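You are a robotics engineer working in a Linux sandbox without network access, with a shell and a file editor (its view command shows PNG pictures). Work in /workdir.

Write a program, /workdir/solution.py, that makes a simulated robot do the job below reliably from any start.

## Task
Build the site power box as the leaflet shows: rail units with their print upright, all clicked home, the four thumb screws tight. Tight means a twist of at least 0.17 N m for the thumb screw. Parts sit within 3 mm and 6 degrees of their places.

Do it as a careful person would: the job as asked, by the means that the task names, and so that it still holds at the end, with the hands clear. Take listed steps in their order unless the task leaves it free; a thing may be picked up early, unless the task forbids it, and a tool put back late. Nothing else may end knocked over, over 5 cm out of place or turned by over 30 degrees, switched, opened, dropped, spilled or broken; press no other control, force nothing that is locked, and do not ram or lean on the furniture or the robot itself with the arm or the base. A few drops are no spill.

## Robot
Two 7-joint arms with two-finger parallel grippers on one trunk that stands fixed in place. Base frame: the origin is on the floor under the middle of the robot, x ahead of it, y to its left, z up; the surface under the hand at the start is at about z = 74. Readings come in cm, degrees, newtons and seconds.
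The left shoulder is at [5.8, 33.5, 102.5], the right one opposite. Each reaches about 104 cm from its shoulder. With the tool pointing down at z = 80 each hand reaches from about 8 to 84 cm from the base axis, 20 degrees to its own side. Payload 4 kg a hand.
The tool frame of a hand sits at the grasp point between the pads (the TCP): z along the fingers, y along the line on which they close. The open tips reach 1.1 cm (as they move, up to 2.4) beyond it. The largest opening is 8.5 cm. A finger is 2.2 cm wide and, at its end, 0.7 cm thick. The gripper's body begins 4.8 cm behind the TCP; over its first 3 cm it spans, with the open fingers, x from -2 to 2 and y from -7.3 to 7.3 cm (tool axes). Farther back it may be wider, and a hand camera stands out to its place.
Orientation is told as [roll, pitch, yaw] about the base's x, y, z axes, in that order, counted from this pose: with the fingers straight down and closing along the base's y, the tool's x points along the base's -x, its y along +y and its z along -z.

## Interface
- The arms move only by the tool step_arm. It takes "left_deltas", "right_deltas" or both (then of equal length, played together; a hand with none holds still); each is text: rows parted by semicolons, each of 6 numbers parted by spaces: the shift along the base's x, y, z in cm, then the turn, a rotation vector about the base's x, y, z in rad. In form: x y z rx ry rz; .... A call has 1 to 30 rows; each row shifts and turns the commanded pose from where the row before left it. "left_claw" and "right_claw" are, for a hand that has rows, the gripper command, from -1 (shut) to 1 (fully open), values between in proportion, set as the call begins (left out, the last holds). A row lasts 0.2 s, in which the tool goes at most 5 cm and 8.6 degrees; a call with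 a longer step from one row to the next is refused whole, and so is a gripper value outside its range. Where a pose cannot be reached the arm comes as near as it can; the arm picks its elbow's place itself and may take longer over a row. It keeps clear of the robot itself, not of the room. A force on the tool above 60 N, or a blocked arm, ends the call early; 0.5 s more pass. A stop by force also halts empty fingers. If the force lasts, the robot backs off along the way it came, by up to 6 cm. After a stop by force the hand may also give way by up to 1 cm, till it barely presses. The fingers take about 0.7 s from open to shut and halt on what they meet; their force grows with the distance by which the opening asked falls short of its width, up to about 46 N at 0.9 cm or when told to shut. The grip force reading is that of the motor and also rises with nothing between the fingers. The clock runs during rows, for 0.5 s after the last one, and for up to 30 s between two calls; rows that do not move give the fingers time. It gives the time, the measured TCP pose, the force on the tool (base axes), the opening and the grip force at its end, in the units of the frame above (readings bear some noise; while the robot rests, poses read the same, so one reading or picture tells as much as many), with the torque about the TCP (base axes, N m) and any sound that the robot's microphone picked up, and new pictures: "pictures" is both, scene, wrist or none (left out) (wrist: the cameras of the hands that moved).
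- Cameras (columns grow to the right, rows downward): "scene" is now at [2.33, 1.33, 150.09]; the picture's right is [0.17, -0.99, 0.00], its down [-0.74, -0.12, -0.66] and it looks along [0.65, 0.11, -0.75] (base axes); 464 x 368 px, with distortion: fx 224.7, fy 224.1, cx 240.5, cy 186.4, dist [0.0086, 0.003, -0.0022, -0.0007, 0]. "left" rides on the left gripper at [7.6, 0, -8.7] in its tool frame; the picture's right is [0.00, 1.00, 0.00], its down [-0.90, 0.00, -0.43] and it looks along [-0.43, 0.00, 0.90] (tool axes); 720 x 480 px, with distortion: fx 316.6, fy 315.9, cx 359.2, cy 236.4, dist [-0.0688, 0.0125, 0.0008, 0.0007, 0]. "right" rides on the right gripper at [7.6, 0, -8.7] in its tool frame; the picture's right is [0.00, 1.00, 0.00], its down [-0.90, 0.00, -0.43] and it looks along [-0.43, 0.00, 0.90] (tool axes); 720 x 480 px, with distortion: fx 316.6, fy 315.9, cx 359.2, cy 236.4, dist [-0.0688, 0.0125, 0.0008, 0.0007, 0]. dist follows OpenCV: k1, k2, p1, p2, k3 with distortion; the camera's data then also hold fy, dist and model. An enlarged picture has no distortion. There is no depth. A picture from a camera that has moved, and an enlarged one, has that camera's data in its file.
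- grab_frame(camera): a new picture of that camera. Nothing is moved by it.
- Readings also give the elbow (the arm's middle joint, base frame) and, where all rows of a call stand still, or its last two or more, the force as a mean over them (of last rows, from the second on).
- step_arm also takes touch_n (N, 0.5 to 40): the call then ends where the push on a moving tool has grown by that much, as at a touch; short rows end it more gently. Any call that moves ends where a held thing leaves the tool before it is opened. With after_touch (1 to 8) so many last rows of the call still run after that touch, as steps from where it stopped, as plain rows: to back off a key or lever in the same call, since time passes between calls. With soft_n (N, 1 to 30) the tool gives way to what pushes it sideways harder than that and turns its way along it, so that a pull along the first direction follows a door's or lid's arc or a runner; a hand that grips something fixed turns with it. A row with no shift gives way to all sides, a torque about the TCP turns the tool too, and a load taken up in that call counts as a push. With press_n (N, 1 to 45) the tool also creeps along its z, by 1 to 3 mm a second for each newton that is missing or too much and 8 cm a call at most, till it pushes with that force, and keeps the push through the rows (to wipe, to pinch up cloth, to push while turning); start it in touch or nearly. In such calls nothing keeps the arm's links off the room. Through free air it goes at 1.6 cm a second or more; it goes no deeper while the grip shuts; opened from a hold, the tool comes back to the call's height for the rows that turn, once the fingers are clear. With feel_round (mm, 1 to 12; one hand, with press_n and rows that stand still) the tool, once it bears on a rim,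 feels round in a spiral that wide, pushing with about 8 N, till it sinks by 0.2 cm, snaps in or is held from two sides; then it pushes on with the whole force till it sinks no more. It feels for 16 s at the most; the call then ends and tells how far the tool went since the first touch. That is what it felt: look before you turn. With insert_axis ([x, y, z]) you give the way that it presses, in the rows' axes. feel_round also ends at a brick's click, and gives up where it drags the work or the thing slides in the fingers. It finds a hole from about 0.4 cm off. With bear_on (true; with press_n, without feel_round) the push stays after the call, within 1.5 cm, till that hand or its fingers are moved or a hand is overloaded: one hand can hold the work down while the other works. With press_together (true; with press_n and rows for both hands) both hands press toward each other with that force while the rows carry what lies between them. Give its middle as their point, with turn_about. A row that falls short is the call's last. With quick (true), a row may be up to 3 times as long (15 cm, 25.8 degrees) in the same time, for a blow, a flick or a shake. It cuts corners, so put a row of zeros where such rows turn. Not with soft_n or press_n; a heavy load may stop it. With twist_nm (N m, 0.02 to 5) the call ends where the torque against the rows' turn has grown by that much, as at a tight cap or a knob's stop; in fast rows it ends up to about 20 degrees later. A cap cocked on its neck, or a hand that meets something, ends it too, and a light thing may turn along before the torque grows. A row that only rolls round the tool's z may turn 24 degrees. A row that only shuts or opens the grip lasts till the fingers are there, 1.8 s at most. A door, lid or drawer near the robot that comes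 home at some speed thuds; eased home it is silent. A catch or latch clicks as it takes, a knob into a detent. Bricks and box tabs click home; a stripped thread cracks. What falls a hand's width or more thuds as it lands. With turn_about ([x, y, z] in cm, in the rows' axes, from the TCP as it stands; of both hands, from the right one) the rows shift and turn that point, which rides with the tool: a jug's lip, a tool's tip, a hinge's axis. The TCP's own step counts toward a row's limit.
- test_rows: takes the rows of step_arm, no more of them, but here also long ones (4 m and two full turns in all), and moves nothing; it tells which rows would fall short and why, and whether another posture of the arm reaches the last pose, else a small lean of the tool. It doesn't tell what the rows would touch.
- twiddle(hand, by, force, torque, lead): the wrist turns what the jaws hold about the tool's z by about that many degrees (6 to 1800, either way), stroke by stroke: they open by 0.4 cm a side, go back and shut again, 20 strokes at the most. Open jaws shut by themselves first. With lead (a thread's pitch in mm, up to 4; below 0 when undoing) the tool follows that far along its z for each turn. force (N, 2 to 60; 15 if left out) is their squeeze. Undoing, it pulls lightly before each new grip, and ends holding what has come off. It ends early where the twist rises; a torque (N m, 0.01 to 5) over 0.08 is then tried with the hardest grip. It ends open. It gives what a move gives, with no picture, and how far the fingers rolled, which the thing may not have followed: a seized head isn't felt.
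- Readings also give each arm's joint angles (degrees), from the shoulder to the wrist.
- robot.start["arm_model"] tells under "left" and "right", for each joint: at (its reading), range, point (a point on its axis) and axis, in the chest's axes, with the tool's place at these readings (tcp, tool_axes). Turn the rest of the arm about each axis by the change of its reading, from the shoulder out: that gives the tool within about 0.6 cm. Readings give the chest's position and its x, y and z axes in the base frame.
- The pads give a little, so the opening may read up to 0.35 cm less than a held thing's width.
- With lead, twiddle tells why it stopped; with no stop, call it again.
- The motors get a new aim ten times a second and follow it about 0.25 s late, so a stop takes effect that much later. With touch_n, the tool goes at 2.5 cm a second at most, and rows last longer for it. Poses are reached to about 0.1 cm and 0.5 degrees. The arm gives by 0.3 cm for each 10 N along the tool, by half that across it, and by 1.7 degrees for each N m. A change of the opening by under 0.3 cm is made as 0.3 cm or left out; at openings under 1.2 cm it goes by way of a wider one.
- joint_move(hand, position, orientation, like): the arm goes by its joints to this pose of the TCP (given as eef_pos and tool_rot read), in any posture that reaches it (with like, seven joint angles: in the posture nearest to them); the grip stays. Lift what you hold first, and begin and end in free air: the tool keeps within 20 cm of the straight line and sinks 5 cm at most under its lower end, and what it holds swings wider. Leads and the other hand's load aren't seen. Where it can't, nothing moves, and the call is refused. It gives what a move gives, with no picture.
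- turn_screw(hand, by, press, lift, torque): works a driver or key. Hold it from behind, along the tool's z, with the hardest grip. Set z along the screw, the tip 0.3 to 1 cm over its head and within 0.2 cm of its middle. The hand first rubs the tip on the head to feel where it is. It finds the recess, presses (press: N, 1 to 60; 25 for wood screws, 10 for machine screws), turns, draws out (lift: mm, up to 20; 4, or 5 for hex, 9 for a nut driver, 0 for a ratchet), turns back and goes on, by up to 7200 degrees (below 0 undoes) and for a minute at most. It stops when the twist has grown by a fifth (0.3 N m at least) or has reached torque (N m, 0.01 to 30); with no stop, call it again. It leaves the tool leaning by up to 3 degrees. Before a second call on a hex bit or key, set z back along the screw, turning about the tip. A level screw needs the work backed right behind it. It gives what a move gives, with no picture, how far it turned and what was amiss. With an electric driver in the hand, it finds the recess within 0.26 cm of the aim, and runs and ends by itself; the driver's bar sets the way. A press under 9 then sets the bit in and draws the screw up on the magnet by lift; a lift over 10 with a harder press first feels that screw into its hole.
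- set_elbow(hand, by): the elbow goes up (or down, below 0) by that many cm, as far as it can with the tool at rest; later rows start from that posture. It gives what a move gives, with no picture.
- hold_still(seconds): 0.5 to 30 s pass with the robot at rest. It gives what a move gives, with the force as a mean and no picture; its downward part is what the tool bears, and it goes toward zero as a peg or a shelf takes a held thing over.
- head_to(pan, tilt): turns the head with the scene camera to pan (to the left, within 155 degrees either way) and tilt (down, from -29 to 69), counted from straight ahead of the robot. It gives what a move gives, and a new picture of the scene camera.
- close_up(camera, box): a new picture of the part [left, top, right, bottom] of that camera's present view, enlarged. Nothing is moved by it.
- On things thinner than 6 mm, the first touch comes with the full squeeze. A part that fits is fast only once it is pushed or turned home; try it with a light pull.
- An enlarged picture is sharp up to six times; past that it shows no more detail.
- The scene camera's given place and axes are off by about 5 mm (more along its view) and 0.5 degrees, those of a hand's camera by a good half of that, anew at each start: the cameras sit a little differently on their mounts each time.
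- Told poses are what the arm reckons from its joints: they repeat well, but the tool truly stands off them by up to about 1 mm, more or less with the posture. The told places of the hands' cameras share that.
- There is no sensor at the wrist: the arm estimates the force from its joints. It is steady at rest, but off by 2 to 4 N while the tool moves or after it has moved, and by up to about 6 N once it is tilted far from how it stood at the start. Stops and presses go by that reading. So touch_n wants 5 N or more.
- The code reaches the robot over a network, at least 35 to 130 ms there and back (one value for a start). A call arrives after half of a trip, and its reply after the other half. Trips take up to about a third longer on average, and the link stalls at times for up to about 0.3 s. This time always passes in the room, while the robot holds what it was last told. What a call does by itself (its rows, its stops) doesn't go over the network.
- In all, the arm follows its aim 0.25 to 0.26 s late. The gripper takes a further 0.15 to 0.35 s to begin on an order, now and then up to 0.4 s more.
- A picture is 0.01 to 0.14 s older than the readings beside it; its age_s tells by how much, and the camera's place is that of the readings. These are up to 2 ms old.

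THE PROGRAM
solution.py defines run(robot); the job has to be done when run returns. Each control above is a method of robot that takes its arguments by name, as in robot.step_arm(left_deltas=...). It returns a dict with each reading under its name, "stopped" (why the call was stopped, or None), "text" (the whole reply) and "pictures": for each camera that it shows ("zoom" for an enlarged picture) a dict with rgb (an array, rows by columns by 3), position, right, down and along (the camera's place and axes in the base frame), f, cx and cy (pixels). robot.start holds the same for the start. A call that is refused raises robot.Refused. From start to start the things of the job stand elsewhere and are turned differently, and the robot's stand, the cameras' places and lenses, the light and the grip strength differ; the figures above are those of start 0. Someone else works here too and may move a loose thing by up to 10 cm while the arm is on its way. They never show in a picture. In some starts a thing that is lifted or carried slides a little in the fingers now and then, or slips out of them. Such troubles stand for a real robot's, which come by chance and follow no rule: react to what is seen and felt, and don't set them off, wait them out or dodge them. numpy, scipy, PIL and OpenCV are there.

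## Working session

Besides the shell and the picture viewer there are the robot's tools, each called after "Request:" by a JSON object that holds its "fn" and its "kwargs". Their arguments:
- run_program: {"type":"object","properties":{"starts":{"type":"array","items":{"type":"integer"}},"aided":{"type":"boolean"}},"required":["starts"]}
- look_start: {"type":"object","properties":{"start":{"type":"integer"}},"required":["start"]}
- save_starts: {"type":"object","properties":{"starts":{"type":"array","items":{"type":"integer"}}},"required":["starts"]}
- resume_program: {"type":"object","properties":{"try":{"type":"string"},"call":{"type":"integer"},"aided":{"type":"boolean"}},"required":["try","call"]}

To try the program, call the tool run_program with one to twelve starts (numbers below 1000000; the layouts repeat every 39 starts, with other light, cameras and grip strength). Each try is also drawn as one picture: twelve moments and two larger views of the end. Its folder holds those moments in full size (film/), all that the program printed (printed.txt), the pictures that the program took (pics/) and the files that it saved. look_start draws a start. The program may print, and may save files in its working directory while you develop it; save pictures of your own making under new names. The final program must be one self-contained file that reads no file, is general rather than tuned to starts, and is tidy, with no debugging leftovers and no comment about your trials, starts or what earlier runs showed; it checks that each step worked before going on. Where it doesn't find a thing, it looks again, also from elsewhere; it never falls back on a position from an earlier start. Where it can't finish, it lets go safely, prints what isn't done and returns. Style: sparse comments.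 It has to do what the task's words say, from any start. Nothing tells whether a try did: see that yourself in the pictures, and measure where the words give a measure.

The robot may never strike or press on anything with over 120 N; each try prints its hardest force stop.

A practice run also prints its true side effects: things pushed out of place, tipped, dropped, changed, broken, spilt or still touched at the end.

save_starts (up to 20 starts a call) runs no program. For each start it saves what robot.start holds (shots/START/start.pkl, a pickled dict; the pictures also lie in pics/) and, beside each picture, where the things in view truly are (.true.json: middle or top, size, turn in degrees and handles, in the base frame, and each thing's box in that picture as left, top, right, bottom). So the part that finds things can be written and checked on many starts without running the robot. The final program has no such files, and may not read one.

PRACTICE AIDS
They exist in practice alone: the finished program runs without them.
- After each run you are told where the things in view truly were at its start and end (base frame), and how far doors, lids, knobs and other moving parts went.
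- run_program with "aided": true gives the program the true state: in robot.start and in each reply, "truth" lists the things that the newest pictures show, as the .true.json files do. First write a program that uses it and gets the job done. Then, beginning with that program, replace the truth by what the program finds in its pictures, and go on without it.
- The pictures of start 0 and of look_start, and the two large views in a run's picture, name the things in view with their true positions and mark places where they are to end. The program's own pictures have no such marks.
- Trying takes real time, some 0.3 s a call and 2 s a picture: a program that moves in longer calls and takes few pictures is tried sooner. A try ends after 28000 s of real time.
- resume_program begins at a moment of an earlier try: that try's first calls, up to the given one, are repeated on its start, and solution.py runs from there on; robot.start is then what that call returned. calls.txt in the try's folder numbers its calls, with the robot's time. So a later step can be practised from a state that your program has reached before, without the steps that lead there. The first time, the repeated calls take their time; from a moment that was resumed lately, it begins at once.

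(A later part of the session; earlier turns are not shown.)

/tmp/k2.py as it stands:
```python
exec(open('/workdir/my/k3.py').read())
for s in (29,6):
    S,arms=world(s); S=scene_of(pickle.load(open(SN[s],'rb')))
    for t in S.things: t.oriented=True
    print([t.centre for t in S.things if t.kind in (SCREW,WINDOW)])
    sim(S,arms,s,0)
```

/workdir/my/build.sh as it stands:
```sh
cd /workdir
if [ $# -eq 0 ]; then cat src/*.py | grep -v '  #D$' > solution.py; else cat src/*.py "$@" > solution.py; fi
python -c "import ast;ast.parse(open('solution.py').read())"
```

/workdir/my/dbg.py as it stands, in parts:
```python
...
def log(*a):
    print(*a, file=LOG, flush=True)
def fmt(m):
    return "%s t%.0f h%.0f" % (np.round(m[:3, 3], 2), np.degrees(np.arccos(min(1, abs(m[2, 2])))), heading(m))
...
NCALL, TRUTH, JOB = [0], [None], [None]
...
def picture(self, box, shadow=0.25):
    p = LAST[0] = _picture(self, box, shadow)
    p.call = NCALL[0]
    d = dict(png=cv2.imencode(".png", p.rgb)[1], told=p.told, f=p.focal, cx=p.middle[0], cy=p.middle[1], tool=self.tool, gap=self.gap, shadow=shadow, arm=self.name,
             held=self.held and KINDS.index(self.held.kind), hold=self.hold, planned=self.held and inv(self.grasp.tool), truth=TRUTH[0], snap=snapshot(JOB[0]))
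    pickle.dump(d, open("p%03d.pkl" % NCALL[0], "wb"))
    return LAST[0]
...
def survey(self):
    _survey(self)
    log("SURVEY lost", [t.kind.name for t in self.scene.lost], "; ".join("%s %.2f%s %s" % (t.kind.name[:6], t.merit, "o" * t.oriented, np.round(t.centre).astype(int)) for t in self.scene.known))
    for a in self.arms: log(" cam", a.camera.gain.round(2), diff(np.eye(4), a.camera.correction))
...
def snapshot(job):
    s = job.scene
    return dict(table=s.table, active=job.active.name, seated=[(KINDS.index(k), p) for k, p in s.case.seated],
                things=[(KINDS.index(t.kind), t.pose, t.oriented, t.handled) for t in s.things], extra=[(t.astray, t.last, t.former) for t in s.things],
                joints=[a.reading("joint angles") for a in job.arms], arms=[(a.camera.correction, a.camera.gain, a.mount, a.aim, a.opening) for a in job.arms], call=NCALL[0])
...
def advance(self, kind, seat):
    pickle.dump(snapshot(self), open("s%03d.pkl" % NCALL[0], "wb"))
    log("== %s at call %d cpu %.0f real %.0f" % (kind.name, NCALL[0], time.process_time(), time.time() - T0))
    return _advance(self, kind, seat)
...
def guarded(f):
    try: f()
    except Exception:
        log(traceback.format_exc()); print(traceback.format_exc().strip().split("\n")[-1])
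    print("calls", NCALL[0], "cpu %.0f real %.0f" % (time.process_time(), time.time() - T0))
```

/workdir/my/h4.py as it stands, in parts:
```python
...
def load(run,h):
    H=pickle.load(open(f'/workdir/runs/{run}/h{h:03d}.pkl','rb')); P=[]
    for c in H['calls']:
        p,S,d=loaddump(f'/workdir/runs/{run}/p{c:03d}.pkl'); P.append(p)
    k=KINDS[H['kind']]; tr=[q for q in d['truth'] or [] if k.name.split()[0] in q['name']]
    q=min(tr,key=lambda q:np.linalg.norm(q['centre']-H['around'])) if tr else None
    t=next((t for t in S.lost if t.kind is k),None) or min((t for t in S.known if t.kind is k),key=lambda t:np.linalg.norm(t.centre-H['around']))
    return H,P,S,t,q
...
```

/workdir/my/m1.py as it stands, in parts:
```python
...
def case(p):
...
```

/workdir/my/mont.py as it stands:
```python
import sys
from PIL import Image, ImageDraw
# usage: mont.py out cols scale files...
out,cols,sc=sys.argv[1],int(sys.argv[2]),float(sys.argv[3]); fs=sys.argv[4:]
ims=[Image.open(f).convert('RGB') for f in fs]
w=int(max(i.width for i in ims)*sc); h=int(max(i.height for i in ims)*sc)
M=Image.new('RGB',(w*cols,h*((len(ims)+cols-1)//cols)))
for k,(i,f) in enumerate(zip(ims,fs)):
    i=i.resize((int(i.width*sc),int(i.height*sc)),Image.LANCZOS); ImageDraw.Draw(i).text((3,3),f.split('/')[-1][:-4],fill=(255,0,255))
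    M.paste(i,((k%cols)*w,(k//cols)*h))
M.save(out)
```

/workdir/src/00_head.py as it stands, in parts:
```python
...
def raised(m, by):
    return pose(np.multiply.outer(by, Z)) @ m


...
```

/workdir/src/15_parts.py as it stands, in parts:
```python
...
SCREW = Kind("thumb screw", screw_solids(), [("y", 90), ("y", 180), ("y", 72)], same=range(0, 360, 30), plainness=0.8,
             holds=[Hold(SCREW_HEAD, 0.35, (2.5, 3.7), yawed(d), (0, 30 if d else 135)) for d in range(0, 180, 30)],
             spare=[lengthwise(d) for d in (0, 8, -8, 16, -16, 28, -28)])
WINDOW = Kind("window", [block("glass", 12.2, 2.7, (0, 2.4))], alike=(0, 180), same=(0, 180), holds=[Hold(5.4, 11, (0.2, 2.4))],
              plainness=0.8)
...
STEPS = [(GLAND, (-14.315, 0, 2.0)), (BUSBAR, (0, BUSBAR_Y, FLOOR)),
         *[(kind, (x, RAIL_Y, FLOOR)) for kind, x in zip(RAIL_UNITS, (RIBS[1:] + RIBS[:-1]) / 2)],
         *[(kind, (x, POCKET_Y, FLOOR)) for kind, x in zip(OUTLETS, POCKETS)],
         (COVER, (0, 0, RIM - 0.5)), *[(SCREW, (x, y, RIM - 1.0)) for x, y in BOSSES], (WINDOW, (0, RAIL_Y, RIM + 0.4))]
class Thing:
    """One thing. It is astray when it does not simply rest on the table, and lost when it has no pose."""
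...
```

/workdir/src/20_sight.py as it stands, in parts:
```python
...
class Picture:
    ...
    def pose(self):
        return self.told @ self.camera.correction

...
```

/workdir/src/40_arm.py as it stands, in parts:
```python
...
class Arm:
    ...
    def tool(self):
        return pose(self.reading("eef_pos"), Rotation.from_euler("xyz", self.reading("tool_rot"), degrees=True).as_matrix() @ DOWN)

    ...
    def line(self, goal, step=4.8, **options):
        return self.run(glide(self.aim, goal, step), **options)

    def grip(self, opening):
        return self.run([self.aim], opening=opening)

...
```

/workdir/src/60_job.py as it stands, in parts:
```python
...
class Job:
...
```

View /workdir/my/m.png

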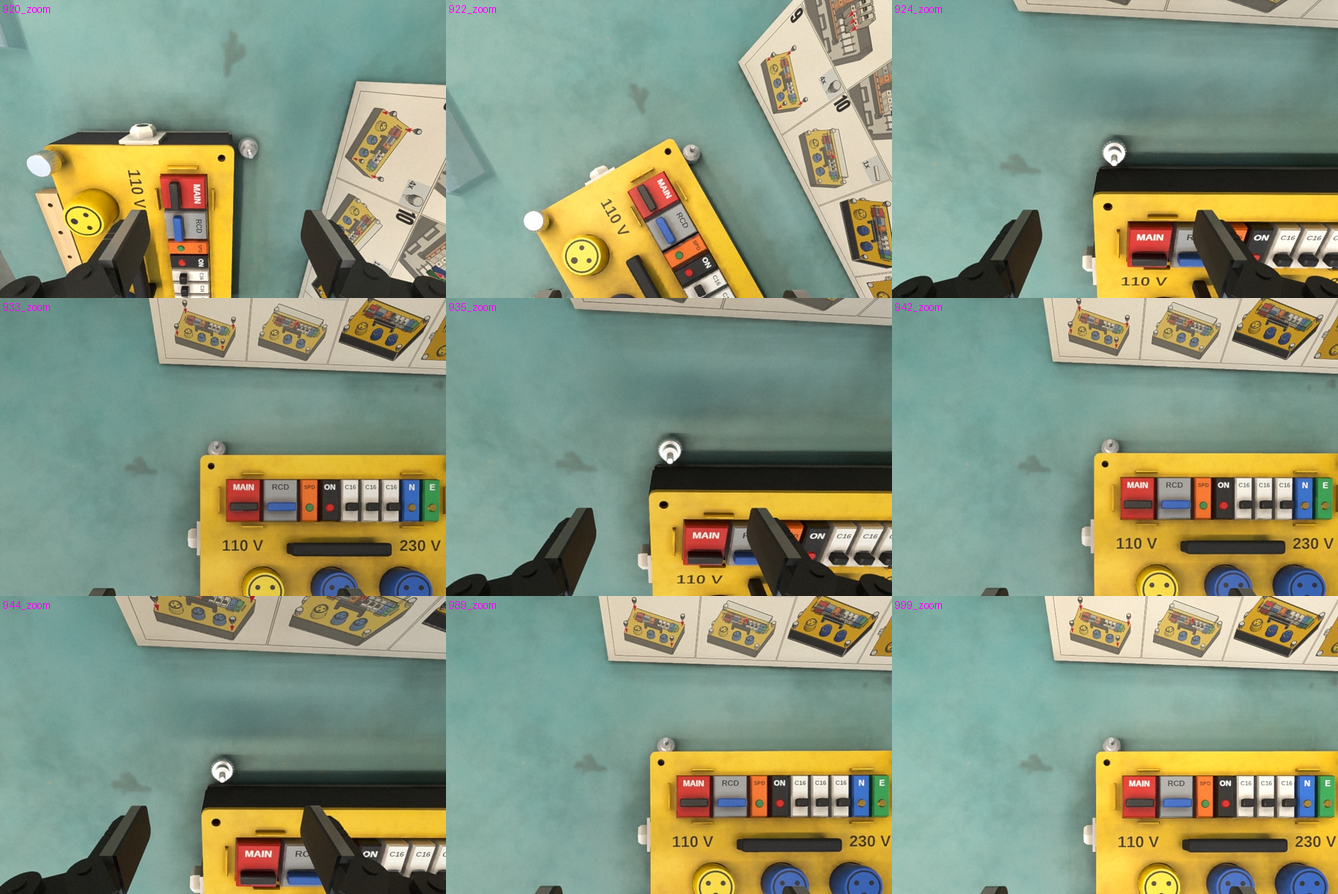

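```bash
cd /workdir && L=$(ls -d runs/035_start*|head -1); grep -n -A26 "TAKE thumb" $L/log.txt | head -64 | cut -c1-210; sed -n 830,858p runs/036_start394/calls.txt | tr '\n' ';'; cat my/k1.py my/k2.py; cat my/e2.py 2>/dev/null | head -30; ls my/*.py | tr '\n' ' '
```

```text
550:TAKE thumb screw right cost 4.8 w2.2 tilt 60/30 [51.51  1.52 75.1 ] t90 h149  -> seat
551-#447 951s step_ Rdeltas=2 Rclaw=-0.23 | [47.46  3.92 80.35] t60 F[1. 3. 1.] g3.31  
552-#448 953s step_ Rdeltas=3 touch_n=12 | [47.56  3.92 76.33] t60 F[-1.  3. -0.] g3.31  
553-#449 954s step_ Rdeltas=1 Rclaw=-1.0 | [47.55  3.94 76.35] t60 F[-2.  3. -0.] g2.16  
554-#450 955s step_ Rdeltas=2 | [47.56  3.91 77.89] t60 F[-1.  3. -1.] g2.16  
555-#451 960s step_ Rdeltas=19 | [61.35 27.27 87.07] t30 F[-0.  2.  1.] g2.16  
556-  look v452 odd [] thumb  0.65 d0.05o 
557-  hold 0.67 [ 0.17  0.13 -0.02] [-0.  -0.4 -0.1] 
558-#453 961s step_ Rdeltas=1 | [61.5  27.32 87.13] t30 F[-1.  2.  0.] g2.16  
559-#454 962s step_ Rdeltas=1 | [62.54 27.35 87.05] t30 F[0. 2. 0.] g2.16  
560-#455 963s step_ Rdeltas=1 touch_n=10 | [62.61 27.37 85.45] t30 F[1. 3. 1.] g2.16  
561-#456 967s step_ Rdeltas=13 touch_n=10 | [62.66 27.44 84.63] t30 F[0. 3. 3.] g2.16 STOP  13 : touch 
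562-#457 969s step_ Rdeltas=8 touch_n=10 | [62.62 27.46 84.63] t30 F[0. 3. 2.] g2.16 STOP  8 : touch 
563-  gauge 0.05
564-#458 970s step_ Rdeltas=2 | [61.47 27.34 85.22] t30 F[0. 3. 1.] g2.16  
565-#459 974s step_ Rdeltas=15 touch_n=10 | [61.48 27.32 83.84] t30 F[-0.  1. -2.] g2.16 STOP  15 : touch 
566-  proud 0.01
567-#460 975s step_ Rdeltas=1 Rclaw=-0.23 | [61.51 27.4  84.05] t30 F[2. 4. 0.] g3.31  
568-#461 976s step_ Rdeltas=2 | [61.52 27.38 86.6 ] t30 F[ 1.  3. -1.] g3.31  
569-== thumb screw at call 461 cpu 209 real 1372
570-NOTE stroke left 9 0.0
571-#462 981s step_ Rdeltas=22 Rclaw=1.0 | [ 35.93 -48.04 105.28] t0 F[1. 1. 0.] g8.52  
572-#463 985s step_ Ldeltas=13 Lclaw=1.0 | [62.   28.21 91.37] t0 F[0. 0. 2.] g8.52  
573-  look v464 odd [] case 0.91 d0.07o ; screw  0.97 d0.25o ; thumb  0.83 d0.03o ; thumb  0.91 d0.15o 
574-#465 988s step_ Ldeltas=2 Lclaw=-0.25 | [61.89 28.53 87.22] t0 F[-1.  1.  2.] g3.19  
575-#466 990s step_ Ldeltas=2 touch_n=12 | [61.88 28.35 83.35] t0 F[0. 0. 3.] g3.19  
576-#467 991s step_ Ldeltas=1 Lclaw=-1.0 | [62.04 28.34 83.39] t0 F[ 2. -1.  2.] g2.16  
--
641:TAKE thumb screw right cost 6.1 w2.2 tilt 15/15 [ 75.8  -19.52  75.1 ] t90 h81  -> [ 68.49 -13.02  75.1 ] t90 h-99
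642-#531 1118s step_ Rdeltas=2 Rclaw=-0.23 | [ 76.12 -16.94  80.82] t15 F[2. 1. 2.] g3.29  
643-#532 1121s step_ Rdeltas=2 touch_n=12 | [ 76.22 -17.    76.87] t15 F[-0.  1.  1.] g3.29  
644-#533 1122s step_ Rdeltas=1 Rclaw=-1.0 | [ 76.21 -17.02  76.88] t15 F[0. 2. 1.] g2.16  
645-#534 1123s step_ Rdeltas=2 | [ 76.18 -17.02  78.42] t15 F[ 0.  2. -1.] g2.16  
646-#535 1129s step_ Rdeltas=26 | [ 68.18 -15.59  78.82] t15 F[ 0.  1. -1.] g2.16  
647-  look v536 odd [] 
648-  hold 0.96 [ 0.13 -0.04 -0.21] [-0.1  1.  -0.3] 
649-#537 1130s step_ Rdeltas=1 | [ 68.09 -15.78  78.84] t16 F[ 1.  2. -1.] g2.16  
650-#538 1131s step_ Rdeltas=2 touch_n=10 | [ 68.12 -15.68  76.85] t16 F[-2.  0.  4.] g2.16  
651-#539 1133s step_ Rdeltas=1 Rclaw=-0.23 | [ 68.11 -15.68  76.84] t16 F[-1.  1. -1.] g3.31  
652-#540 1134s step_ Rdeltas=2 | [ 68.1  -15.72  79.11] t16 F[ 1.  1. -1.] g3.31  
653-== thumb screw at call 540 cpu 215 real 1632
654-#541 1137s step_ Rdeltas=12 Rclaw=1.0 | [ 67.31 -20.25  82.94] t60 F[ 1.  2. -0.] g8.52  
655-  look v542 odd [] case 0.83 d0.11o ; thumb  0.85 d0.27o 
656:TAKE thumb screw right cost 3.4 w2.2 tilt 60/30 [ 68.47 -13.25  75.1 ] t90 h-99  -> seat
657-#543 1140s step_ Rdeltas=2 Rclaw=-0.23 | [ 67.71 -17.83  80.3 ] t60 F[1. 1. 0.] g3.24  
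658-#544 1142s step_ Rdeltas=2 touch_n=12 | [ 67.76 -17.86  76.25] t60 F[1. 2. 2.] g3.24  
659-#545 1144s step_ Rdeltas=1 Rclaw=-1.0 | [ 67.74 -17.86  76.26] t60 F[0. 2. 2.] g2.16  
660-#546 1145s step_ Rdeltas=2 | [ 67.75 -17.91  77.8 ] t60 F[-0.  2. -0.] g2.16  
661-#547 1149s step_ Rdeltas=19 | [76.89  1.67 87.33] t30 F[2. 3. 0.] g2.16  
662-  look v548 odd [] 
663-  hold 0.71 [ 0.17  0.07 -0.13] [-0.1 -0.1 -0. ] 
664-#549 1150s step_ Rdeltas=1 | [77.06  1.71 87.3 ] t30 F[1. 2. 1.] g2.16  
665-#550 1151s step_ Rdeltas=1 | [77.03  2.81 87.26] t30 F[1. 3. 1.] g2.16  
666-#551 1152s step_ Rdeltas=1 touch_n=10 | [76.99  2.83 85.35] t30 F[-0.  1.  1.] g2.16  
667-#552 1156s step_ Rdeltas=13 touch_n=10 | [77.07  2.88 84.5 ] t30 F[-1.  2.  1.] g2.16 STOP  13 : touch 
668-#553 1158s step_ Rdeltas=7 touch_n=10 | [77.08  2.89 84.5 ] t30 F[-0.  3.  2.] g2.16 STOP  7 : touch 
669-  gauge 0.03
670-#554 1159s step_ Rdeltas=2 | [77.04  1.69 85.08] t30 F[-1.  1.  1.] g2.16  
671-#555 1162s step_ Rdeltas=14 touch_n=10 | [76.89  1.75 83.71] t30 F[-3.  2. -2.] g2.16 STOP  14 : touch 
672-  proud 0.01
673-#556 1164s step_ Rdeltas=1 Rclaw=-0.23 | [77.08  1.77 83.96] t30 F[0. 1. 1.] g3.31  
674-#557 1165s step_ Rdeltas=2 | [77.04  1.73 86.49] t30 F[1. 1. 1.] g3.31  
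675-== thumb screw at call 557 cpu 217 real 1675
676-NOTE stroke left 13 30.0
830 1908.4 s step_arm;831 1914.2 s step_arm;832 1915.9 s step_arm;833 1918.3 s step_arm;834 1918.5 s close_up;835 1924.5 s step_arm;836 1924.7 s close_up;837 1928.7 s step_arm;838 1931.0 s step_arm;839 1932.5 s step_arm;840 1933.5 s step_arm;841 1940.4 s step_arm;842 1941.3 s step_arm;843 1941.6 s close_up;844 1945.9 s step_arm;845 1946.8 s step_arm;846 1948.3 s step_arm;847 1951.6 s step_arm;848 1953.5 s step_arm;849 1954.6 s step_arm;850 1956.8 s step_arm;851 1959.1 s step_arm;852 1960.8 s step_arm;853 1961.8 s step_arm;854 1964.4 s step_arm;855 1964.5 s close_up;856 1969.5 s step_arm;857 1969.6 s close_up;858 1981.5 s step_arm;import sys
ARGS=sys.argv[1:]
exec(open('/workdir/my/g3.py').read().replace("__name__=='__main__'","False"))
np.set_printoptions(suppress=True,linewidth=200,precision=1)
def state(run,call):
    d=pickle.load(open(f'/workdir/runs/{run}/s{call:03d}.pkl','rb')); S=scene_of(d)
    for t,e in zip(S.things,d['things']): t.handled=e[3]
    _,arms=world(int(run.split('start')[1])%39)
    for a,v,j in zip(arms,d['arms'],d['joints']):
        a.camera.correction,a.camera.gain,a.mount,a.aim,a.opening=v; a.readings[a.name+'_joint angles']=j; a.readings[a.name+'_finger_gap']=8.5
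    return S,arms,d
exec(open('/workdir/my/k1.py').read())
def why(S,arms,t,top=8):
    G=grasps_of(t.kind,True); R=S.relief(t); rows=[]
    lift=R.lacking(t.pose,bulk_points(t.kind),3)+1
    print(t.kind.name,t.centre,'local',apply(inv(S.case.pose),t.centre),'h',round(heading(t.pose@pose(rotation=turn('y',-90)))),'lift',lift)
    T=t.pose@G.tools; ok=(tilt(T)<76)&(np.abs(T[:,2,1])<.2)
    for f in np.unique(G.families[ok]):
        k=np.flatnonzero(G.families==f); k=k[G.openings[k]==G.openings[k].min()]
        room=np.array([R.lacking(T[k],pts,l) for l,pts in enumerate(hand_points(G.widths[k[0]],G.openings[k[0]]))]).T; i=room.max(1).argmin()
        st=[np.max([a.kinematics.strain(raised(T[k[i]],h)) for h in (0,lift)]) for a in arms]; st0=[a.kinematics.strain(T[k[i]]) for a in arms]
        rows.append((max(room[i].max(),0)+3*(min(st)>99),'w%.1f t%.0f z%s x%s lack %s strain %s %s'%(G.widths[k[0]],tilt(T[k[i]]),T[k[i],:3,2],T[k[i],:3,0],room[i].round(2).tolist(),np.array(st0),np.array(st))))
    for _,r in sorted(rows)[:top]: print('  ',r)
def run(robot):
    def f():
        job=restore(robot,'/workdir/runs/012_start7/s562.pkl'); S=job.scene
        S.case.seated[-1]=(SCREW,raised(S.case.seated[-1][1],.6))
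        job.build()
        pickle.dump(snapshot(job), open("s%03d.pkl" % NCALL[0], "wb"))
        p=job.overlook(S.case.centre,30); draw(p,S.known,'end.jpg')
        seat=S.case.seated[15][1]
        arm,stroke=best_stroke(S,job.arms,seat); job.use(arm); stroke=list(S.case.pose@stroke); mid=stroke[len(stroke)//2]
        arm.travel(mid,S.relief(),(),3.2); arm.lower(mid,12,.3)
        for tq in (.2,.3,.45,1.5):
            r=arm.call('twiddle',hand=arm.name,by=200,force=60,torque=tq); log('NOTE',tq,r['text'][-200:].split('tilt')[-1])
        arm.aim=arm.tool; arm.line(raised(arm.aim,4)); job.park(arm)
    guarded(f)
my/b1.py my/b2.py my/b3.py my/b4.py my/b5.py my/b6.py my/b9.py my/c1.py my/c2.py my/dbg.py my/drops.py my/e1.py my/e2.py my/e4.py my/e5.py my/e6.py my/e7.py my/ed.py my/ends.py my/env.py my/g1.py my/g2.py my/g3.py my/g4.py my/h0.py my/h1.py my/h2.py my/h3.py my/h4.py my/h5.py my/inj.py my/inj2.py my/j1.py my/k1.py my/k2.py my/k3.py my/kin0.py my/lib0.py my/m1.py my/m2.py my/m3.py my/m4.py my/m5.py my/meas.py my/mont.py my/p1.py my/p2.py my/p3.py my/p4.py my/p5.py my/p6.py my/p7.py my/p8.py my/q1.py my/q2.py my/q3.py my/q4.py my/r9.py my/solution_clean_036.py my/solution_dbg_035.py my/sum.py my/summ.py my/t1.py my/t2.py my/t3.py my/t4.py my/tw.py my/v0.py my/v1.py my/v2.py my/w1.py my/w2.py my/w3.py my/w9.py my/x1.py 
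```

```bash
cd /workdir && cat > my/e9.py <<'E'


def fresh(robot, seated, left):
    first = pickle.load(open("/workdir/shots/0/start.pkl", "rb"))
    pics = {c: robot.grab_frame(camera=c)["pictures"][c] for c in ("scene", "left", "right")}
    class R:
        start = {**first, **robot.start, "pictures": pics}
        def __getattr__(self, k): return getattr(robot, k)
    job = Job(R()); S = job.scene
    S.case.seated = [(k, pose(p)) for k, p in STEPS[:seated]]
    S.things = S.things[:3] + [Thing(k) for k in left]
    return job
def run(robot):
    def f():
        job = fresh(robot, 18, [SCREW, WINDOW]); S = job.scene
        log("table", S.table)
        arm = job.arms[0]
        def shot(n):
            p = arm.picture((240, 150, 480, 310)); cv2.imwrite("z%s.png" % n, p.rgb[..., ::-1])
            log("tool", fmt(arm.tool), arm.tool[:3, :3].round(2).tolist(), arm.gap)
        shot(0)
        goal = raised(arm.aim, -2.1)
        arm.line(goal, .15, touch_n=10); shot(1)
        arm.line(goal, .15, touch_n=10); shot(2)
        arm.grip(3.3); shot(3)
        arm.line(raised(arm.aim, 2.5), 1.25); shot(4)
        arm.line(raised(arm.aim, 12))
        job.survey()
        pickle.dump(snapshot(job), open("s%03d.pkl" % NCALL[0], "wb"))
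        for _ in range(2):
            try: job.advance(SCREW, pose(STEPS[18][1]))
            except Failed as e: log("FAILED", e)
    guarded(f)
E
bash my/build.sh my/dbg.py my/e9.py; grep -h "table" runs/02*_start*/log.txt | head -3
```

```text
(no output)
```

Request:
{"fn": "resume_program", "kwargs": {"try": "036_start394", "call": 849, "aided": false}}

```text
start 394: the program ran to its end; ended at 2058 s after 48 calls; force stops 0; side effects: none; picture: runs/037_start394/film.png
truly, at the start (base frame, cm): power box case middle [65.0, 15.0, 76.7], turned -90.0 degrees; copper busbar middle [45.0, 15.0, 75.4], turned -90.0 degrees; cable gland middle [82.0, 12.8, 75.7], turned -11.0 degrees; power box cover middle [67.1, 54.4, 76.2], turned -101.0 degrees; main switch middle [70.5, -9.8, 75.8], turned 29.0 degrees; earth leakage trip middle [84.8, -14.4, 75.8], turned 2.0 degrees; surge arrester middle [71.8, -22.1, 74.9], turned 102.0 degrees; supply lamp middle [69.7, -32.0, 74.9], turned 19.0 degrees; circuit breaker middle [42.6, -10.5, 74.9], turned 2.0 degrees; circuit breaker middle [79.6, -2.0, 74.9], turned 172.0 degrees; circuit breaker middle [47.1, -0.1, 74.9], turned 73.0 degrees; neutral block middle [49.0, -15.3, 74.9], turned 168.0 degrees; earth block middle [56.6, -25.5, 74.9], turned 73.0 degrees; yellow site outlet middle [59.1, -13.7, 76.6], turned -125.0 degrees; blue site outlet middle [44.5, -36.9, 76.6], turned 89.0 degrees; blue site outlet middle [46.9, -26.6, 76.6], turned -21.0 degrees
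truly, at the end (base frame, cm): power box case middle [65.4, 14.8, 76.7], turned -90.0 degrees; cable gland middle [65.4, 29.1, 77.7], turned -90.0 degrees; power box cover middle [65.4, 14.8, 81.0], turned -90.0 degrees; main switch middle [69.5, 24.5, 78.0], turned -90.0 degrees; earth leakage trip middle [69.5, 20.5, 78.0], turned -90.0 degrees; surge arrester middle [69.6, 17.4, 77.6], turned -90.0 degrees; supply lamp middle [69.6, 15.2, 77.6], turned -90.0 degrees; circuit breaker middle [69.6, 8.6, 78.0], turned -90.0 degrees; circuit breaker middle [69.6, 13.0, 78.0], turned -90.0 degrees; circuit breaker middle [69.6, 10.8, 78.0], turned -90.0 degrees; neutral block middle [69.6, 6.4, 77.6], turned -90.0 degrees; earth block middle [69.6, 4.2, 77.6], turned -90.0 degrees; yellow site outlet middle [59.9, 22.4, 78.5], turned -90.0 degrees; blue site outlet middle [60.0, 14.8, 78.5], turned -90.0 degrees; blue site outlet middle [60.0, 7.2, 78.5], turned -90.0 degrees; breaker window middle [50.4, 50.0, 75.2], turned -90.0 degrees
calls 45 cpu 90 real 1845
```

```bash
cd /workdir && cut -c1-250 runs/037_start394/log.txt; R=runs/037_start394; python my/mont.py my/m.png 3 0.6 $R/z0.png $R/z1.png $R/z2.png $R/z3.png $R/z4.png
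```

```text
table [74.5 15.5]
tool [73.27 29.12 82.77] t29 h126 [[-0.51, 0.82, 0.25], [0.71, 0.57, -0.42], [-0.49, -0.04, -0.87]] 0.0
#2 1953s step_ Ldeltas=14 touch_n=10 | [73.34 29.11 82.69] t29 F[-1. -1.  2.] g0.00 STOP  7 : touch 
tool [73.34 29.11 82.69] t29 h126 [[-0.51, 0.82, 0.25], [0.71, 0.57, -0.42], [-0.49, -0.03, -0.87]] 0.0
#4 1955s step_ Ldeltas=14 touch_n=10 | [73.34 29.11 82.69] t30 F[-0. -1.  0.] g0.00 STOP  7 : touch 
tool [73.34 29.11 82.69] t30 h125 [[-0.5, 0.83, 0.25], [0.71, 0.56, -0.42], [-0.49, -0.03, -0.87]] 0.0
#6 1957s step_ Ldeltas=1 Lclaw=-0.23 | [73.33 29.09 82.64] t29 F[0. 0. 2.] g3.29  
tool [73.33 29.09 82.64] t29 h126 [[-0.51, 0.83, 0.25], [0.71, 0.56, -0.42], [-0.48, -0.04, -0.87]] 3.29
#8 1958s step_ Ldeltas=2 | [73.3  29.14 85.19] t29 F[ 0. -1. -1.] g3.29  
tool [73.3  29.14 85.19] t29 h126 [[-0.51, 0.83, 0.25], [0.71, 0.56, -0.42], [-0.48, -0.04, -0.87]] 3.29
#10 1959s step_ Ldeltas=3 | [73.3  29.15 97.18] t29 F[ 2. -0. -1.] g3.29  
#11 1961s step_ Ldeltas=2 Lclaw=1.0 | [ 73.31  29.09 104.99] t29 F[-1. -1.  0.] g8.52  
#12 1962s step_ Rdeltas=1 Rclaw=1.0 | [ 36.08 -48.11 104.96] t1 F[ 1. -1. -0.] g8.52  
#13 1966s step_ Ldeltas=18 Lclaw=1.0 | [ 36.04  47.96 104.99] t0 F[ 0.  0. -0.] g8.52  
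#14 1969s step_ Rdeltas=12 Rclaw=1.0 | [ 39.98  -0.41 109.42] t25 F[1. 0. 1.] g8.52  
#16 1972s step_ Rdeltas=8 Rclaw=1.0 | [ 40.06 -29.53 109.36] t25 F[ 0. -0. -2.] g8.52  
#18 1974s step_ Rdeltas=7 Rclaw=1.0 | [ 66.03 -29.51 109.37] t25 F[ 2. -0. -1.] g8.52  
#20 1977s step_ Rdeltas=8 Rclaw=1.0 | [ 66.07  -0.39 109.31] t25 F[0. 0. 0.] g8.52  
#22 1980s step_ Rdeltas=10 Rclaw=1.0 | [60.2   4.25 97.8 ] t25 F[ 1. -0. -1.] g8.52  
#24 1983s step_ Rdeltas=14 Rclaw=1.0 | [ 35.96 -48.05 105.04] t0 F[ 2. -1. -1.] g8.52  
#25 1985s step_ Ldeltas=5 Lclaw=1.0 | [ 40.13  31.56 109.43] t25 F[ 0. -0. -1.] g8.52  
#27 1988s step_ Ldeltas=7 | [42.08 50.09 87.96] t0 F[ 0.  0. -0.] g8.52  
#28 1990s step_ Ldeltas=7 Lclaw=1.0 | [ 40.26  60.65 109.43] t25 F[ 0. -2. -1.] g8.52  
#30 1993s step_ Ldeltas=7 Lclaw=1.0 | [ 66.25  60.55 109.3 ] t25 F[-0. -0. -1.] g8.52  
#32 1995s step_ Ldeltas=8 Lclaw=1.0 | [ 66.13  31.59 109.53] t25 F[ 1. -0.  1.] g8.52  
#34 1998s step_ Ldeltas=10 Lclaw=1.0 | [60.31 26.76 97.81] t25 F[ 0. -1. -0.] g8.52  
#36 2003s step_ Ldeltas=19 Lclaw=1.0 | [60.25  4.3  97.79] t25 F[-1.  1. -1.] g8.52  
NOTE search@37 case:0.85[66 15 77] leafl:- screw:0.90[51 13 75] thumb:- windo:-
NOTE search@37 thumb:0.56[53 20 75] windo:0.93[51 50 75]
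SURVEY lost [] case 0.85o [66 15 77]; leafle 0.43o [97 18 87]; screw  0.90o [51 13 75]; thumb  0.56o [53 20 75]; window 0.93o [51 50 75]
 cam [0.78 0.8  0.81] [-0.13 -0.15 -0.09] [-0.3  0.3 -0.1]
 cam [0.83 0.87 0.89] [ 0.13 -0.1   0.01] [-0.2 -0.2  0.2]
== thumb screw at call 37 cpu 60 real 1788
#38 2036s step_ Ldeltas=10 Lclaw=1.0 | [53.74 19.72 84.46] t0 F[ 2. -2. -0.] g8.52  
  look v039 odd [] screw  0.95 d0.05o ; thumb  0.68 d0.53o 
NOTE DRAG thumb screw left t0 [53.1  17.7  74.26] t72 h74 -> [53.1  27.7  74.26] t72 h74
#40 2049s step_ Ldeltas=2 Lclaw=-1.0 | [54.   20.82 86.58] t0 F[ 1.  0. -0.] g0.00  
#41 2052s step_ Ldeltas=5 touch_n=7 | [53.94 20.67 80.35] t0 F[-0.  0.  1.] g0.00 STOP  5 : touch 
#42 2053s step_ Ldeltas=2 touch_n=7 | [53.96 20.65 80.35] t0 F[0. 0. 0.] g0.00 STOP  1 : touch 
#43 2055s step_ Ldeltas=5 | [53.95 20.67 82.89] t0 F[ 0. -1. -1.] g0.00  
NOTE lost@43 thumb 0.68
== thumb screw at call 43 cpu 80 real 1833
#44 2057s step_ Ldeltas=8 Lclaw=1.0 | [ 53.15  19.5  106.67] t0 F[-0. -0. -2.] g8.47  
NOTE back@45 thumb 0.51
FAILED no way to take the thumb screw
```

View /workdir/my/m.png

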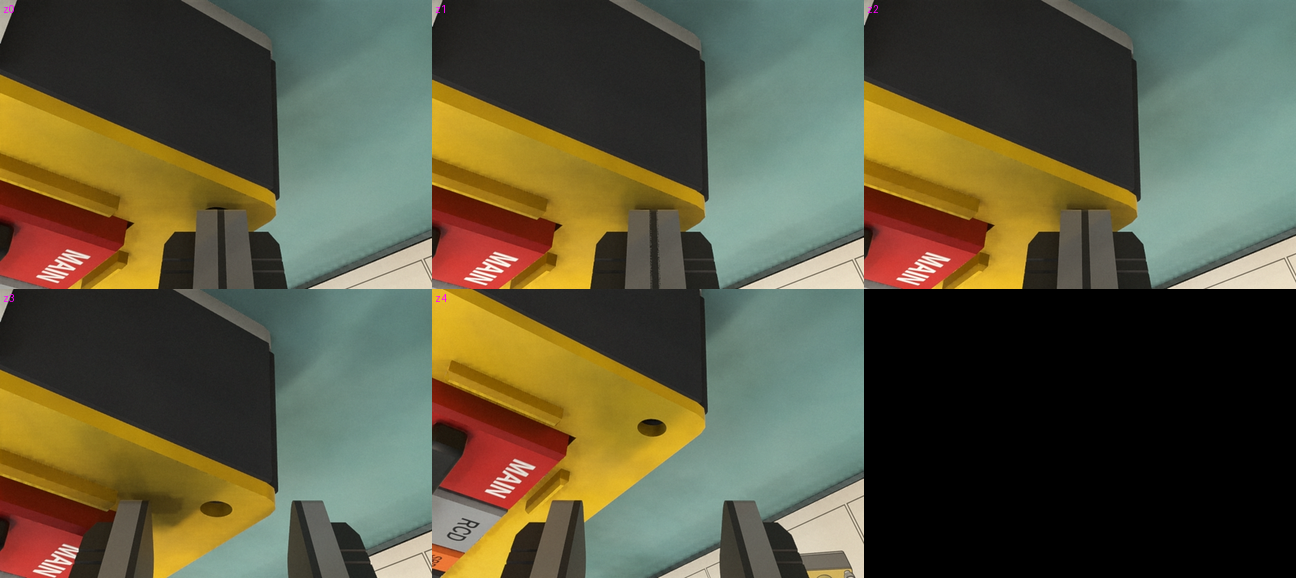

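```bash
cd /workdir && R=runs/037_start394; ls $R $R/pics | tr '\n' ' '; python - <<'E'
import cv2,numpy as np,pickle
R='runs/037_start394/'
ims=[]
for n in (35,37,39,45):
    try:d=pickle.load(open(R+'p%03d.pkl'%n,'rb'))
    except Exception as e: print(e); continue
    ims.append(cv2.imdecode(d['png'],1)[...,::-1])
ims+=[ims[0]*0]*(len(ims)%2)
cv2.imwrite('my/m.png',np.vstack([np.hstack(ims[i:i+2]) for i in range(0,len(ims),2)]))
E
```

```text
runs/037_start394: calls.txt film film.png log.txt p001.pkl p003.pkl p005.pkl p007.pkl p009.pkl p015.pkl p017.pkl p019.pkl p021.pkl p023.pkl p026.pkl p029.pkl p031.pkl p033.pkl p035.pkl p037.pkl p039.pkl p045.pkl pics printed.txt s037.pkl s043.pkl solution.py v039.jpg z0.png z1.png z2.png z3.png z4.png  runs/037_start394/pics: 914_scene.json 914_scene.png 915_left.json 915_left.png 916_right.json 916_right.png 917_zoom.json 917_zoom.png 919_zoom.json 919_zoom.png 921_zoom.json 921_zoom.png 923_zoom.json 923_zoom.png 925_zoom.json 925_zoom.png 931_zoom.json 931_zoom.png 933_zoom.json 933_zoom.png 935_zoom.json 935_zoom.png 937_zoom.json 937_zoom.png 939_zoom.json 939_zoom.png 942_zoom.json 942_zoom.png 945_zoom.json 945_zoom.png 947_zoom.json 947_zoom.png 949_zoom.json 949_zoom.png 951_zoom.json 951_zoom.png 953_zoom.json 953_zoom.png 955_zoom.json 955_zoom.png 962_zoom.json 962_zoom.png 
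```

View /workdir/my/m.png

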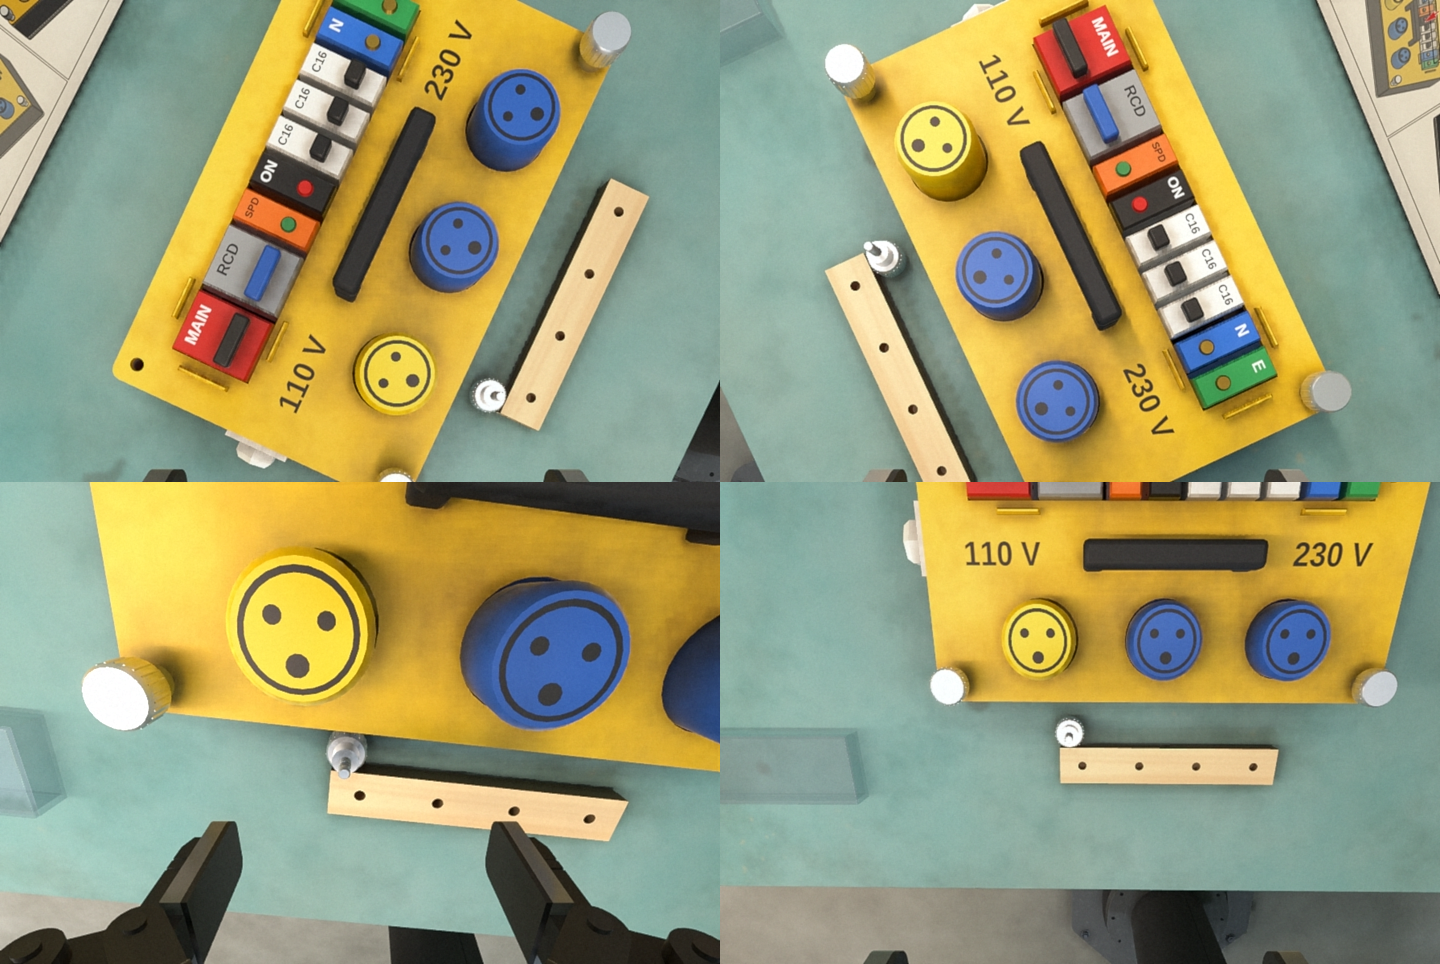

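```bash
cd /workdir && cat my/env.py; cat my/g3.py | head -60; cat my/p2.py | head -40; cat my/ed.py; cat runs/036_start394/pics/922_zoom.json
```

```text
import glob,json,pickle,time,os
from PIL import Image
exec(''.join(open(f).read() for f in sorted(glob.glob('/workdir/src/*.py'))))
def truth(s):
    T={}
    for f in glob.glob(f'/workdir/shots/{s%39}/pics/*.true.json'):
        d=json.load(open(f))
        for t in (d if isinstance(d,list) else d['things']): T[t['name'],tuple(t['centre'])]=t
    return list(T.values())
MOUNT=pose([7.6,0,-8.7],np.array([[0,1,0],[-.9026,0,-.4305],[-.4305,0,.9026]]).T)
def loadpic(f,cam,gap=8.5):
    d=json.load(open(f+'.json')); d['rgb']=np.array(Image.open(f+'.png').convert('RGB'))
    return Picture(d,cam,camera_pose(d)@inv(MOUNT),gap)
def overlay(p,things,others=[]):
    im=p.rgb.copy()
    for t in things:
        e=Edges(t,[q for o in things if o is not t for q in o.parts]+others,p,.2)
        if not e.count: continue
        near=(e.weights*np.exp(-(e.offsets/max(.06/e.pixel,1.3))**2/2)).max(1)
        for u,n,c in zip(p.project(e.points),near,e.crease): cv2.circle(im,tuple((u*16).round().astype(int)),12,(0,255,255) if c else (255,0,255) if n>.15 else (255,0,0) if n>.04 else (0,0,0),-1,cv2.LINE_AA,4)
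    return im
def show(ims,cols=2,f='/workdir/my/m.png',k=1):
    ims=[cv2.resize(i,(int(720*k),int(482*k)),interpolation=cv2.INTER_AREA) for i in ims]; ims+= [ims[0]*0]*(-len(ims)%cols)
    Image.fromarray(np.vstack([np.hstack(ims[i:i+cols]) for i in range(0,len(ims),cols)])).save(f)
def loadsurvey(run,n=6):
    z=sorted(glob.glob(f'/workdir/runs/{run}/pics/*_zoom.png'))[:2*n]; cams=[Camera(),Camera()]
    pics=[loadpic(f[:-4],cams[i//n]) for i,f in enumerate(z)]
    for i,c in enumerate(cams): c.balance(pics[n*i:n*i+n])
    return pics,cams
KINDS=[CASE,LEAFLET,STRIP]+[k for k,_ in STEPS]
def loadscene(f,cams=None):
    d=pickle.load(open(f,'rb')); S=Scene(d['table']); S.things=[]
    for k,p,o,h in d['things']:
        t=S.case if KINDS[k] is CASE else Thing(KINDS[k]); t.pose,t.oriented=p,o; S.things.append(t)
    S.case.seated=[(KINDS[k],p) for k,p in d['seated']]
    if cams:
        for c,a in zip(cams[::-1],d['arms']): c.correction,c.gain=a[:2]
    return S
def crop(p,t,others,r,sz=300,dots=True):
    c=p.project(t.centre); M=np.float32([[sz/2/r,0,sz/2-c[0]*sz/2/r],[0,sz/2/r,sz/2-c[1]*sz/2/r]]); im=cv2.warpAffine(p.rgb,M,(sz,sz),flags=cv2.INTER_CUBIC)
    e=Edges(t,others,p,.3)
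    if e.count and dots:
        near=(e.weights*np.exp(-(e.offsets/max(.1/e.pixel,1.3))**2/2)).max(1)
        for u,n,cr in zip(p.project(e.points)@M[:,:2].T+M[:,2],near,e.crease): cv2.circle(im,tuple((u*16).round().astype(int)),22,(0,255,255) if cr else (255,0,255) if n>.2 else (255,255,0) if n>.08 else (255,0,0),-1,cv2.LINE_AA,4)
    return im
def tile(ims,cols):
    ims=ims+[ims[0]*0]*(-len(ims)%cols); Image.fromarray(np.vstack([np.hstack(ims[i:i+cols]) for i in range(0,len(ims),cols)])).save('/workdir/my/m.png')
def scene_of(d):
    S=Scene(d['table']); S.things=[]
    for k,p,o,h in d['things']:
        t=S.case if KINDS[k] is CASE else Thing(KINDS[k]); t.pose,t.oriented=p,o; S.things.append(t)
    S.case.seated=[(KINDS[k],p) for k,p in d['seated']]
    for t,e in zip(S.things,d.get('extra',[])): t.astray,t.last,t.former=e
    return S
def loaddump(f):
    d=pickle.load(open(f,'rb')); c=Camera(); c.correction,c.gain=d['snap']['arms'][HANDS.index(d['arm'])][:2]; T=d['told']
    p=Picture(dict(rgb=cv2.imdecode(d['png'],1),position=T[:3,3],right=T[:3,0],down=T[:3,1],along=T[:3,2],f=d['f'],cx=d['cx'],cy=d['cy']),c,d['tool'],d['gap'],d['shadow'])
    return p,scene_of(d['snap']),d
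import sys
exec(open('/workdir/my/env.py').read())
NAMES={'power box case':CASE,'power box cover':COVER,'copper busbar':BUSBAR,'cable gland':GLAND,'yellow site outlet':YELLOW_OUTLET,'blue site outlet':BLUE_OUTLET,**{k.name:k for k in RAIL_UNITS}}
class Rob: pass
def world(s):
    r=Rob(); r.start=pickle.load(open(f'/workdir/shots/{s}/start.pkl','rb')); rd=dict(r.start); arms=[Arm(r,h,rd) for h in HANDS]
    S=Scene(table_middle(r.start['pictures']['scene']))
    if os.path.exists(f'/workdir/my/lab{s}.pkl'):
        for t,(n,p) in zip(S.things,pickle.load(open(f'/workdir/my/lab{s}.pkl','rb'))):
            if t.kind in (LEAFLET,STRIP,SCREW,WINDOW): t.pose=p
    else:
        S.things[1].pose=pose([S.table[0]+12,S.table[1],74],turn('z',-90)); S.things[2].pose=pose([S.table[0]-23,S.table[1]-2,74],turn('z',90))
    for d in truth(s):
        k=NAMES[d['name']]; t=next((t for t in S.lost if t.kind is k),None)
        if t: t.pose=pose(np.array(d['centre'])*(1,1,0),turn('z',d['yaw']+180*(d['tilt']>0 and k in OUTLETS)))@k.rests[int(d['tilt']>0)]; t.oriented=True
    return S,arms
def sim(S,arms,s,limit=16):
    out=[]; t0=time.time(); n=0
    for kind,place in STEPS:
        seat=pose(place); o=kind.name[:4]+':'; worst=0
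        for tries in range(6):
            things=[t for t in S.known if t.kind is kind]
            if not things: break
            try: m=next_move(S,arms,things,raised(seat,.6*(kind is SCREW)))
            except Failed as e: o+='FAIL%s'%things[0].centre.round(); S.things.remove(things[0]); worst=99; break
            n+=1; worst=max(worst,m.cost,20*(m.thing.kind is not kind))
            o+='%s%s%.0f/%.0f%s(%.0f)'%('*'*(m.thing.kind is not kind),m.arm.name[0],tilt(m.tool),tilt(m.goal@m.grasp.tool),'W'*int(m.grasp.width>7)+'L'*int(not upright(m.goal)),m.cost)
            m.arm.aim=raised(m.goal@m.grasp.tool,8); m.thing.pose=m.goal; m.thing.handled+=1
            if m.anchor is S.case: S.things.remove(m.thing); break
        else: o+='LOOP'; worst=99
        if kind is SCREW:
            try: a,st=best_stroke(S,arms,None,seat); o+='t%.0f'%tilt(st[0])
            except Failed: o+='NOSTROKE'; worst=99
        S.case.seated.append((kind,seat))
        if worst>limit: out.append(o)
    print(s,S.case.pose[:2,3].round(),'n',n,'t%.0f'%(time.time()-t0),' '.join(out),flush=True)
if __name__=='__main__':
  for s in map(int,sys.argv[1:]): sim(*world(s),s,20)
import sys
exec(open('/workdir/my/env.py').read())
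def pictures(run):
    cams={h:Camera() for h in HANDS}; pics=[]
    for f in sorted(glob.glob(f'/workdir/runs/{run}/p0[0-3]*.pkl')):
        p,S,d=loaddump(f)
        if S.known: break
        p.camera=cams[d['arm']]; pics.append(p); table=S.table
    for c in cams.values(): c.balance([p for p in pics if p.camera is c])
    return pics,table
def survey(run):
    pics,table=pictures(run); s=int(run.split('start')[1])
    t0=time.time(); S=Scene(table); t00=table.copy(); S.align(pics); S.search(pics,LARGE,True); t1=time.time()
    calibrate(pics,S.known,[]); S.find_leaflet(pics); print(t00,S.table.round(1),"leaf",(S.things[1].pose[:2,3]-S.table).round(1),round(heading(S.things[1].pose),1),round(S.things[1].merit,2),end=" "); S.search(pics); tr=truth(s); out=[]
    for t in S.known:
        d=min(tr,key=lambda q:np.linalg.norm(q['centre']-t.centre)); e=np.linalg.norm(d['centre']-t.centre)
        intr=t.kind not in(LEAFLET,STRIP,WINDOW,SCREW)
        if intr and (e>.45 or abs(t.pose[2,2]-np.cos(np.radians(d['tilt'])))>.15): out.append('%s %.2f BAD %.1f'%(t.kind.name[:7],t.merit,e))
        elif t.kind is SCREW: out.append('%.2f%s'%(t.merit,t.centre.round().astype(int)[:2]))
        elif t.merit<.68: out.append('%s %.2f'%(t.kind.name[:7],t.merit))
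    print(s,len(pics),'t %.0f %.0f'%(t1-t0,time.time()-t1),'LOST',[t.kind.name for t in S.lost],'|',', '.join(out),'odd',[o.round().astype(int)[:2].tolist() for p in pics for o in S.strangers(p)],flush=True)
    return pics,S
if __name__=='__main__':
    for s in sys.argv[1:]: survey(s if 'start' in s else '018_start'+s)
def sub(f,a,b):
    import glob
    f=glob.glob('/workdir/src/'+f+'*')[0] if f[0].isdigit() else '/workdir/'+f
    s=open(f).read(); assert s.count(a)==1,(f,s.count(a),a); open(f,'w').write(s.replace(a,b))
def between(f,a,b,new):
    import glob
    f=glob.glob('/workdir/src/'+f+'*')[0] if f[0].isdigit() else '/workdir/'+f
    s=open(f).read(); i=s.index(a); j=s.index(b,i+1) if b else len(s); open(f,'w').write(s[:i]+new+s[j:])
{"position": [69.02, 19.48, 114.76], "right": [0.8674, -0.4976, 0.0011], "down": [-0.4975, -0.8674, 0.0125], "along": [-0.0053, -0.0114, -0.9999], "f": 509.5, "cx": 359.3, "cy": 391.3, "age_s": 0.035}
```

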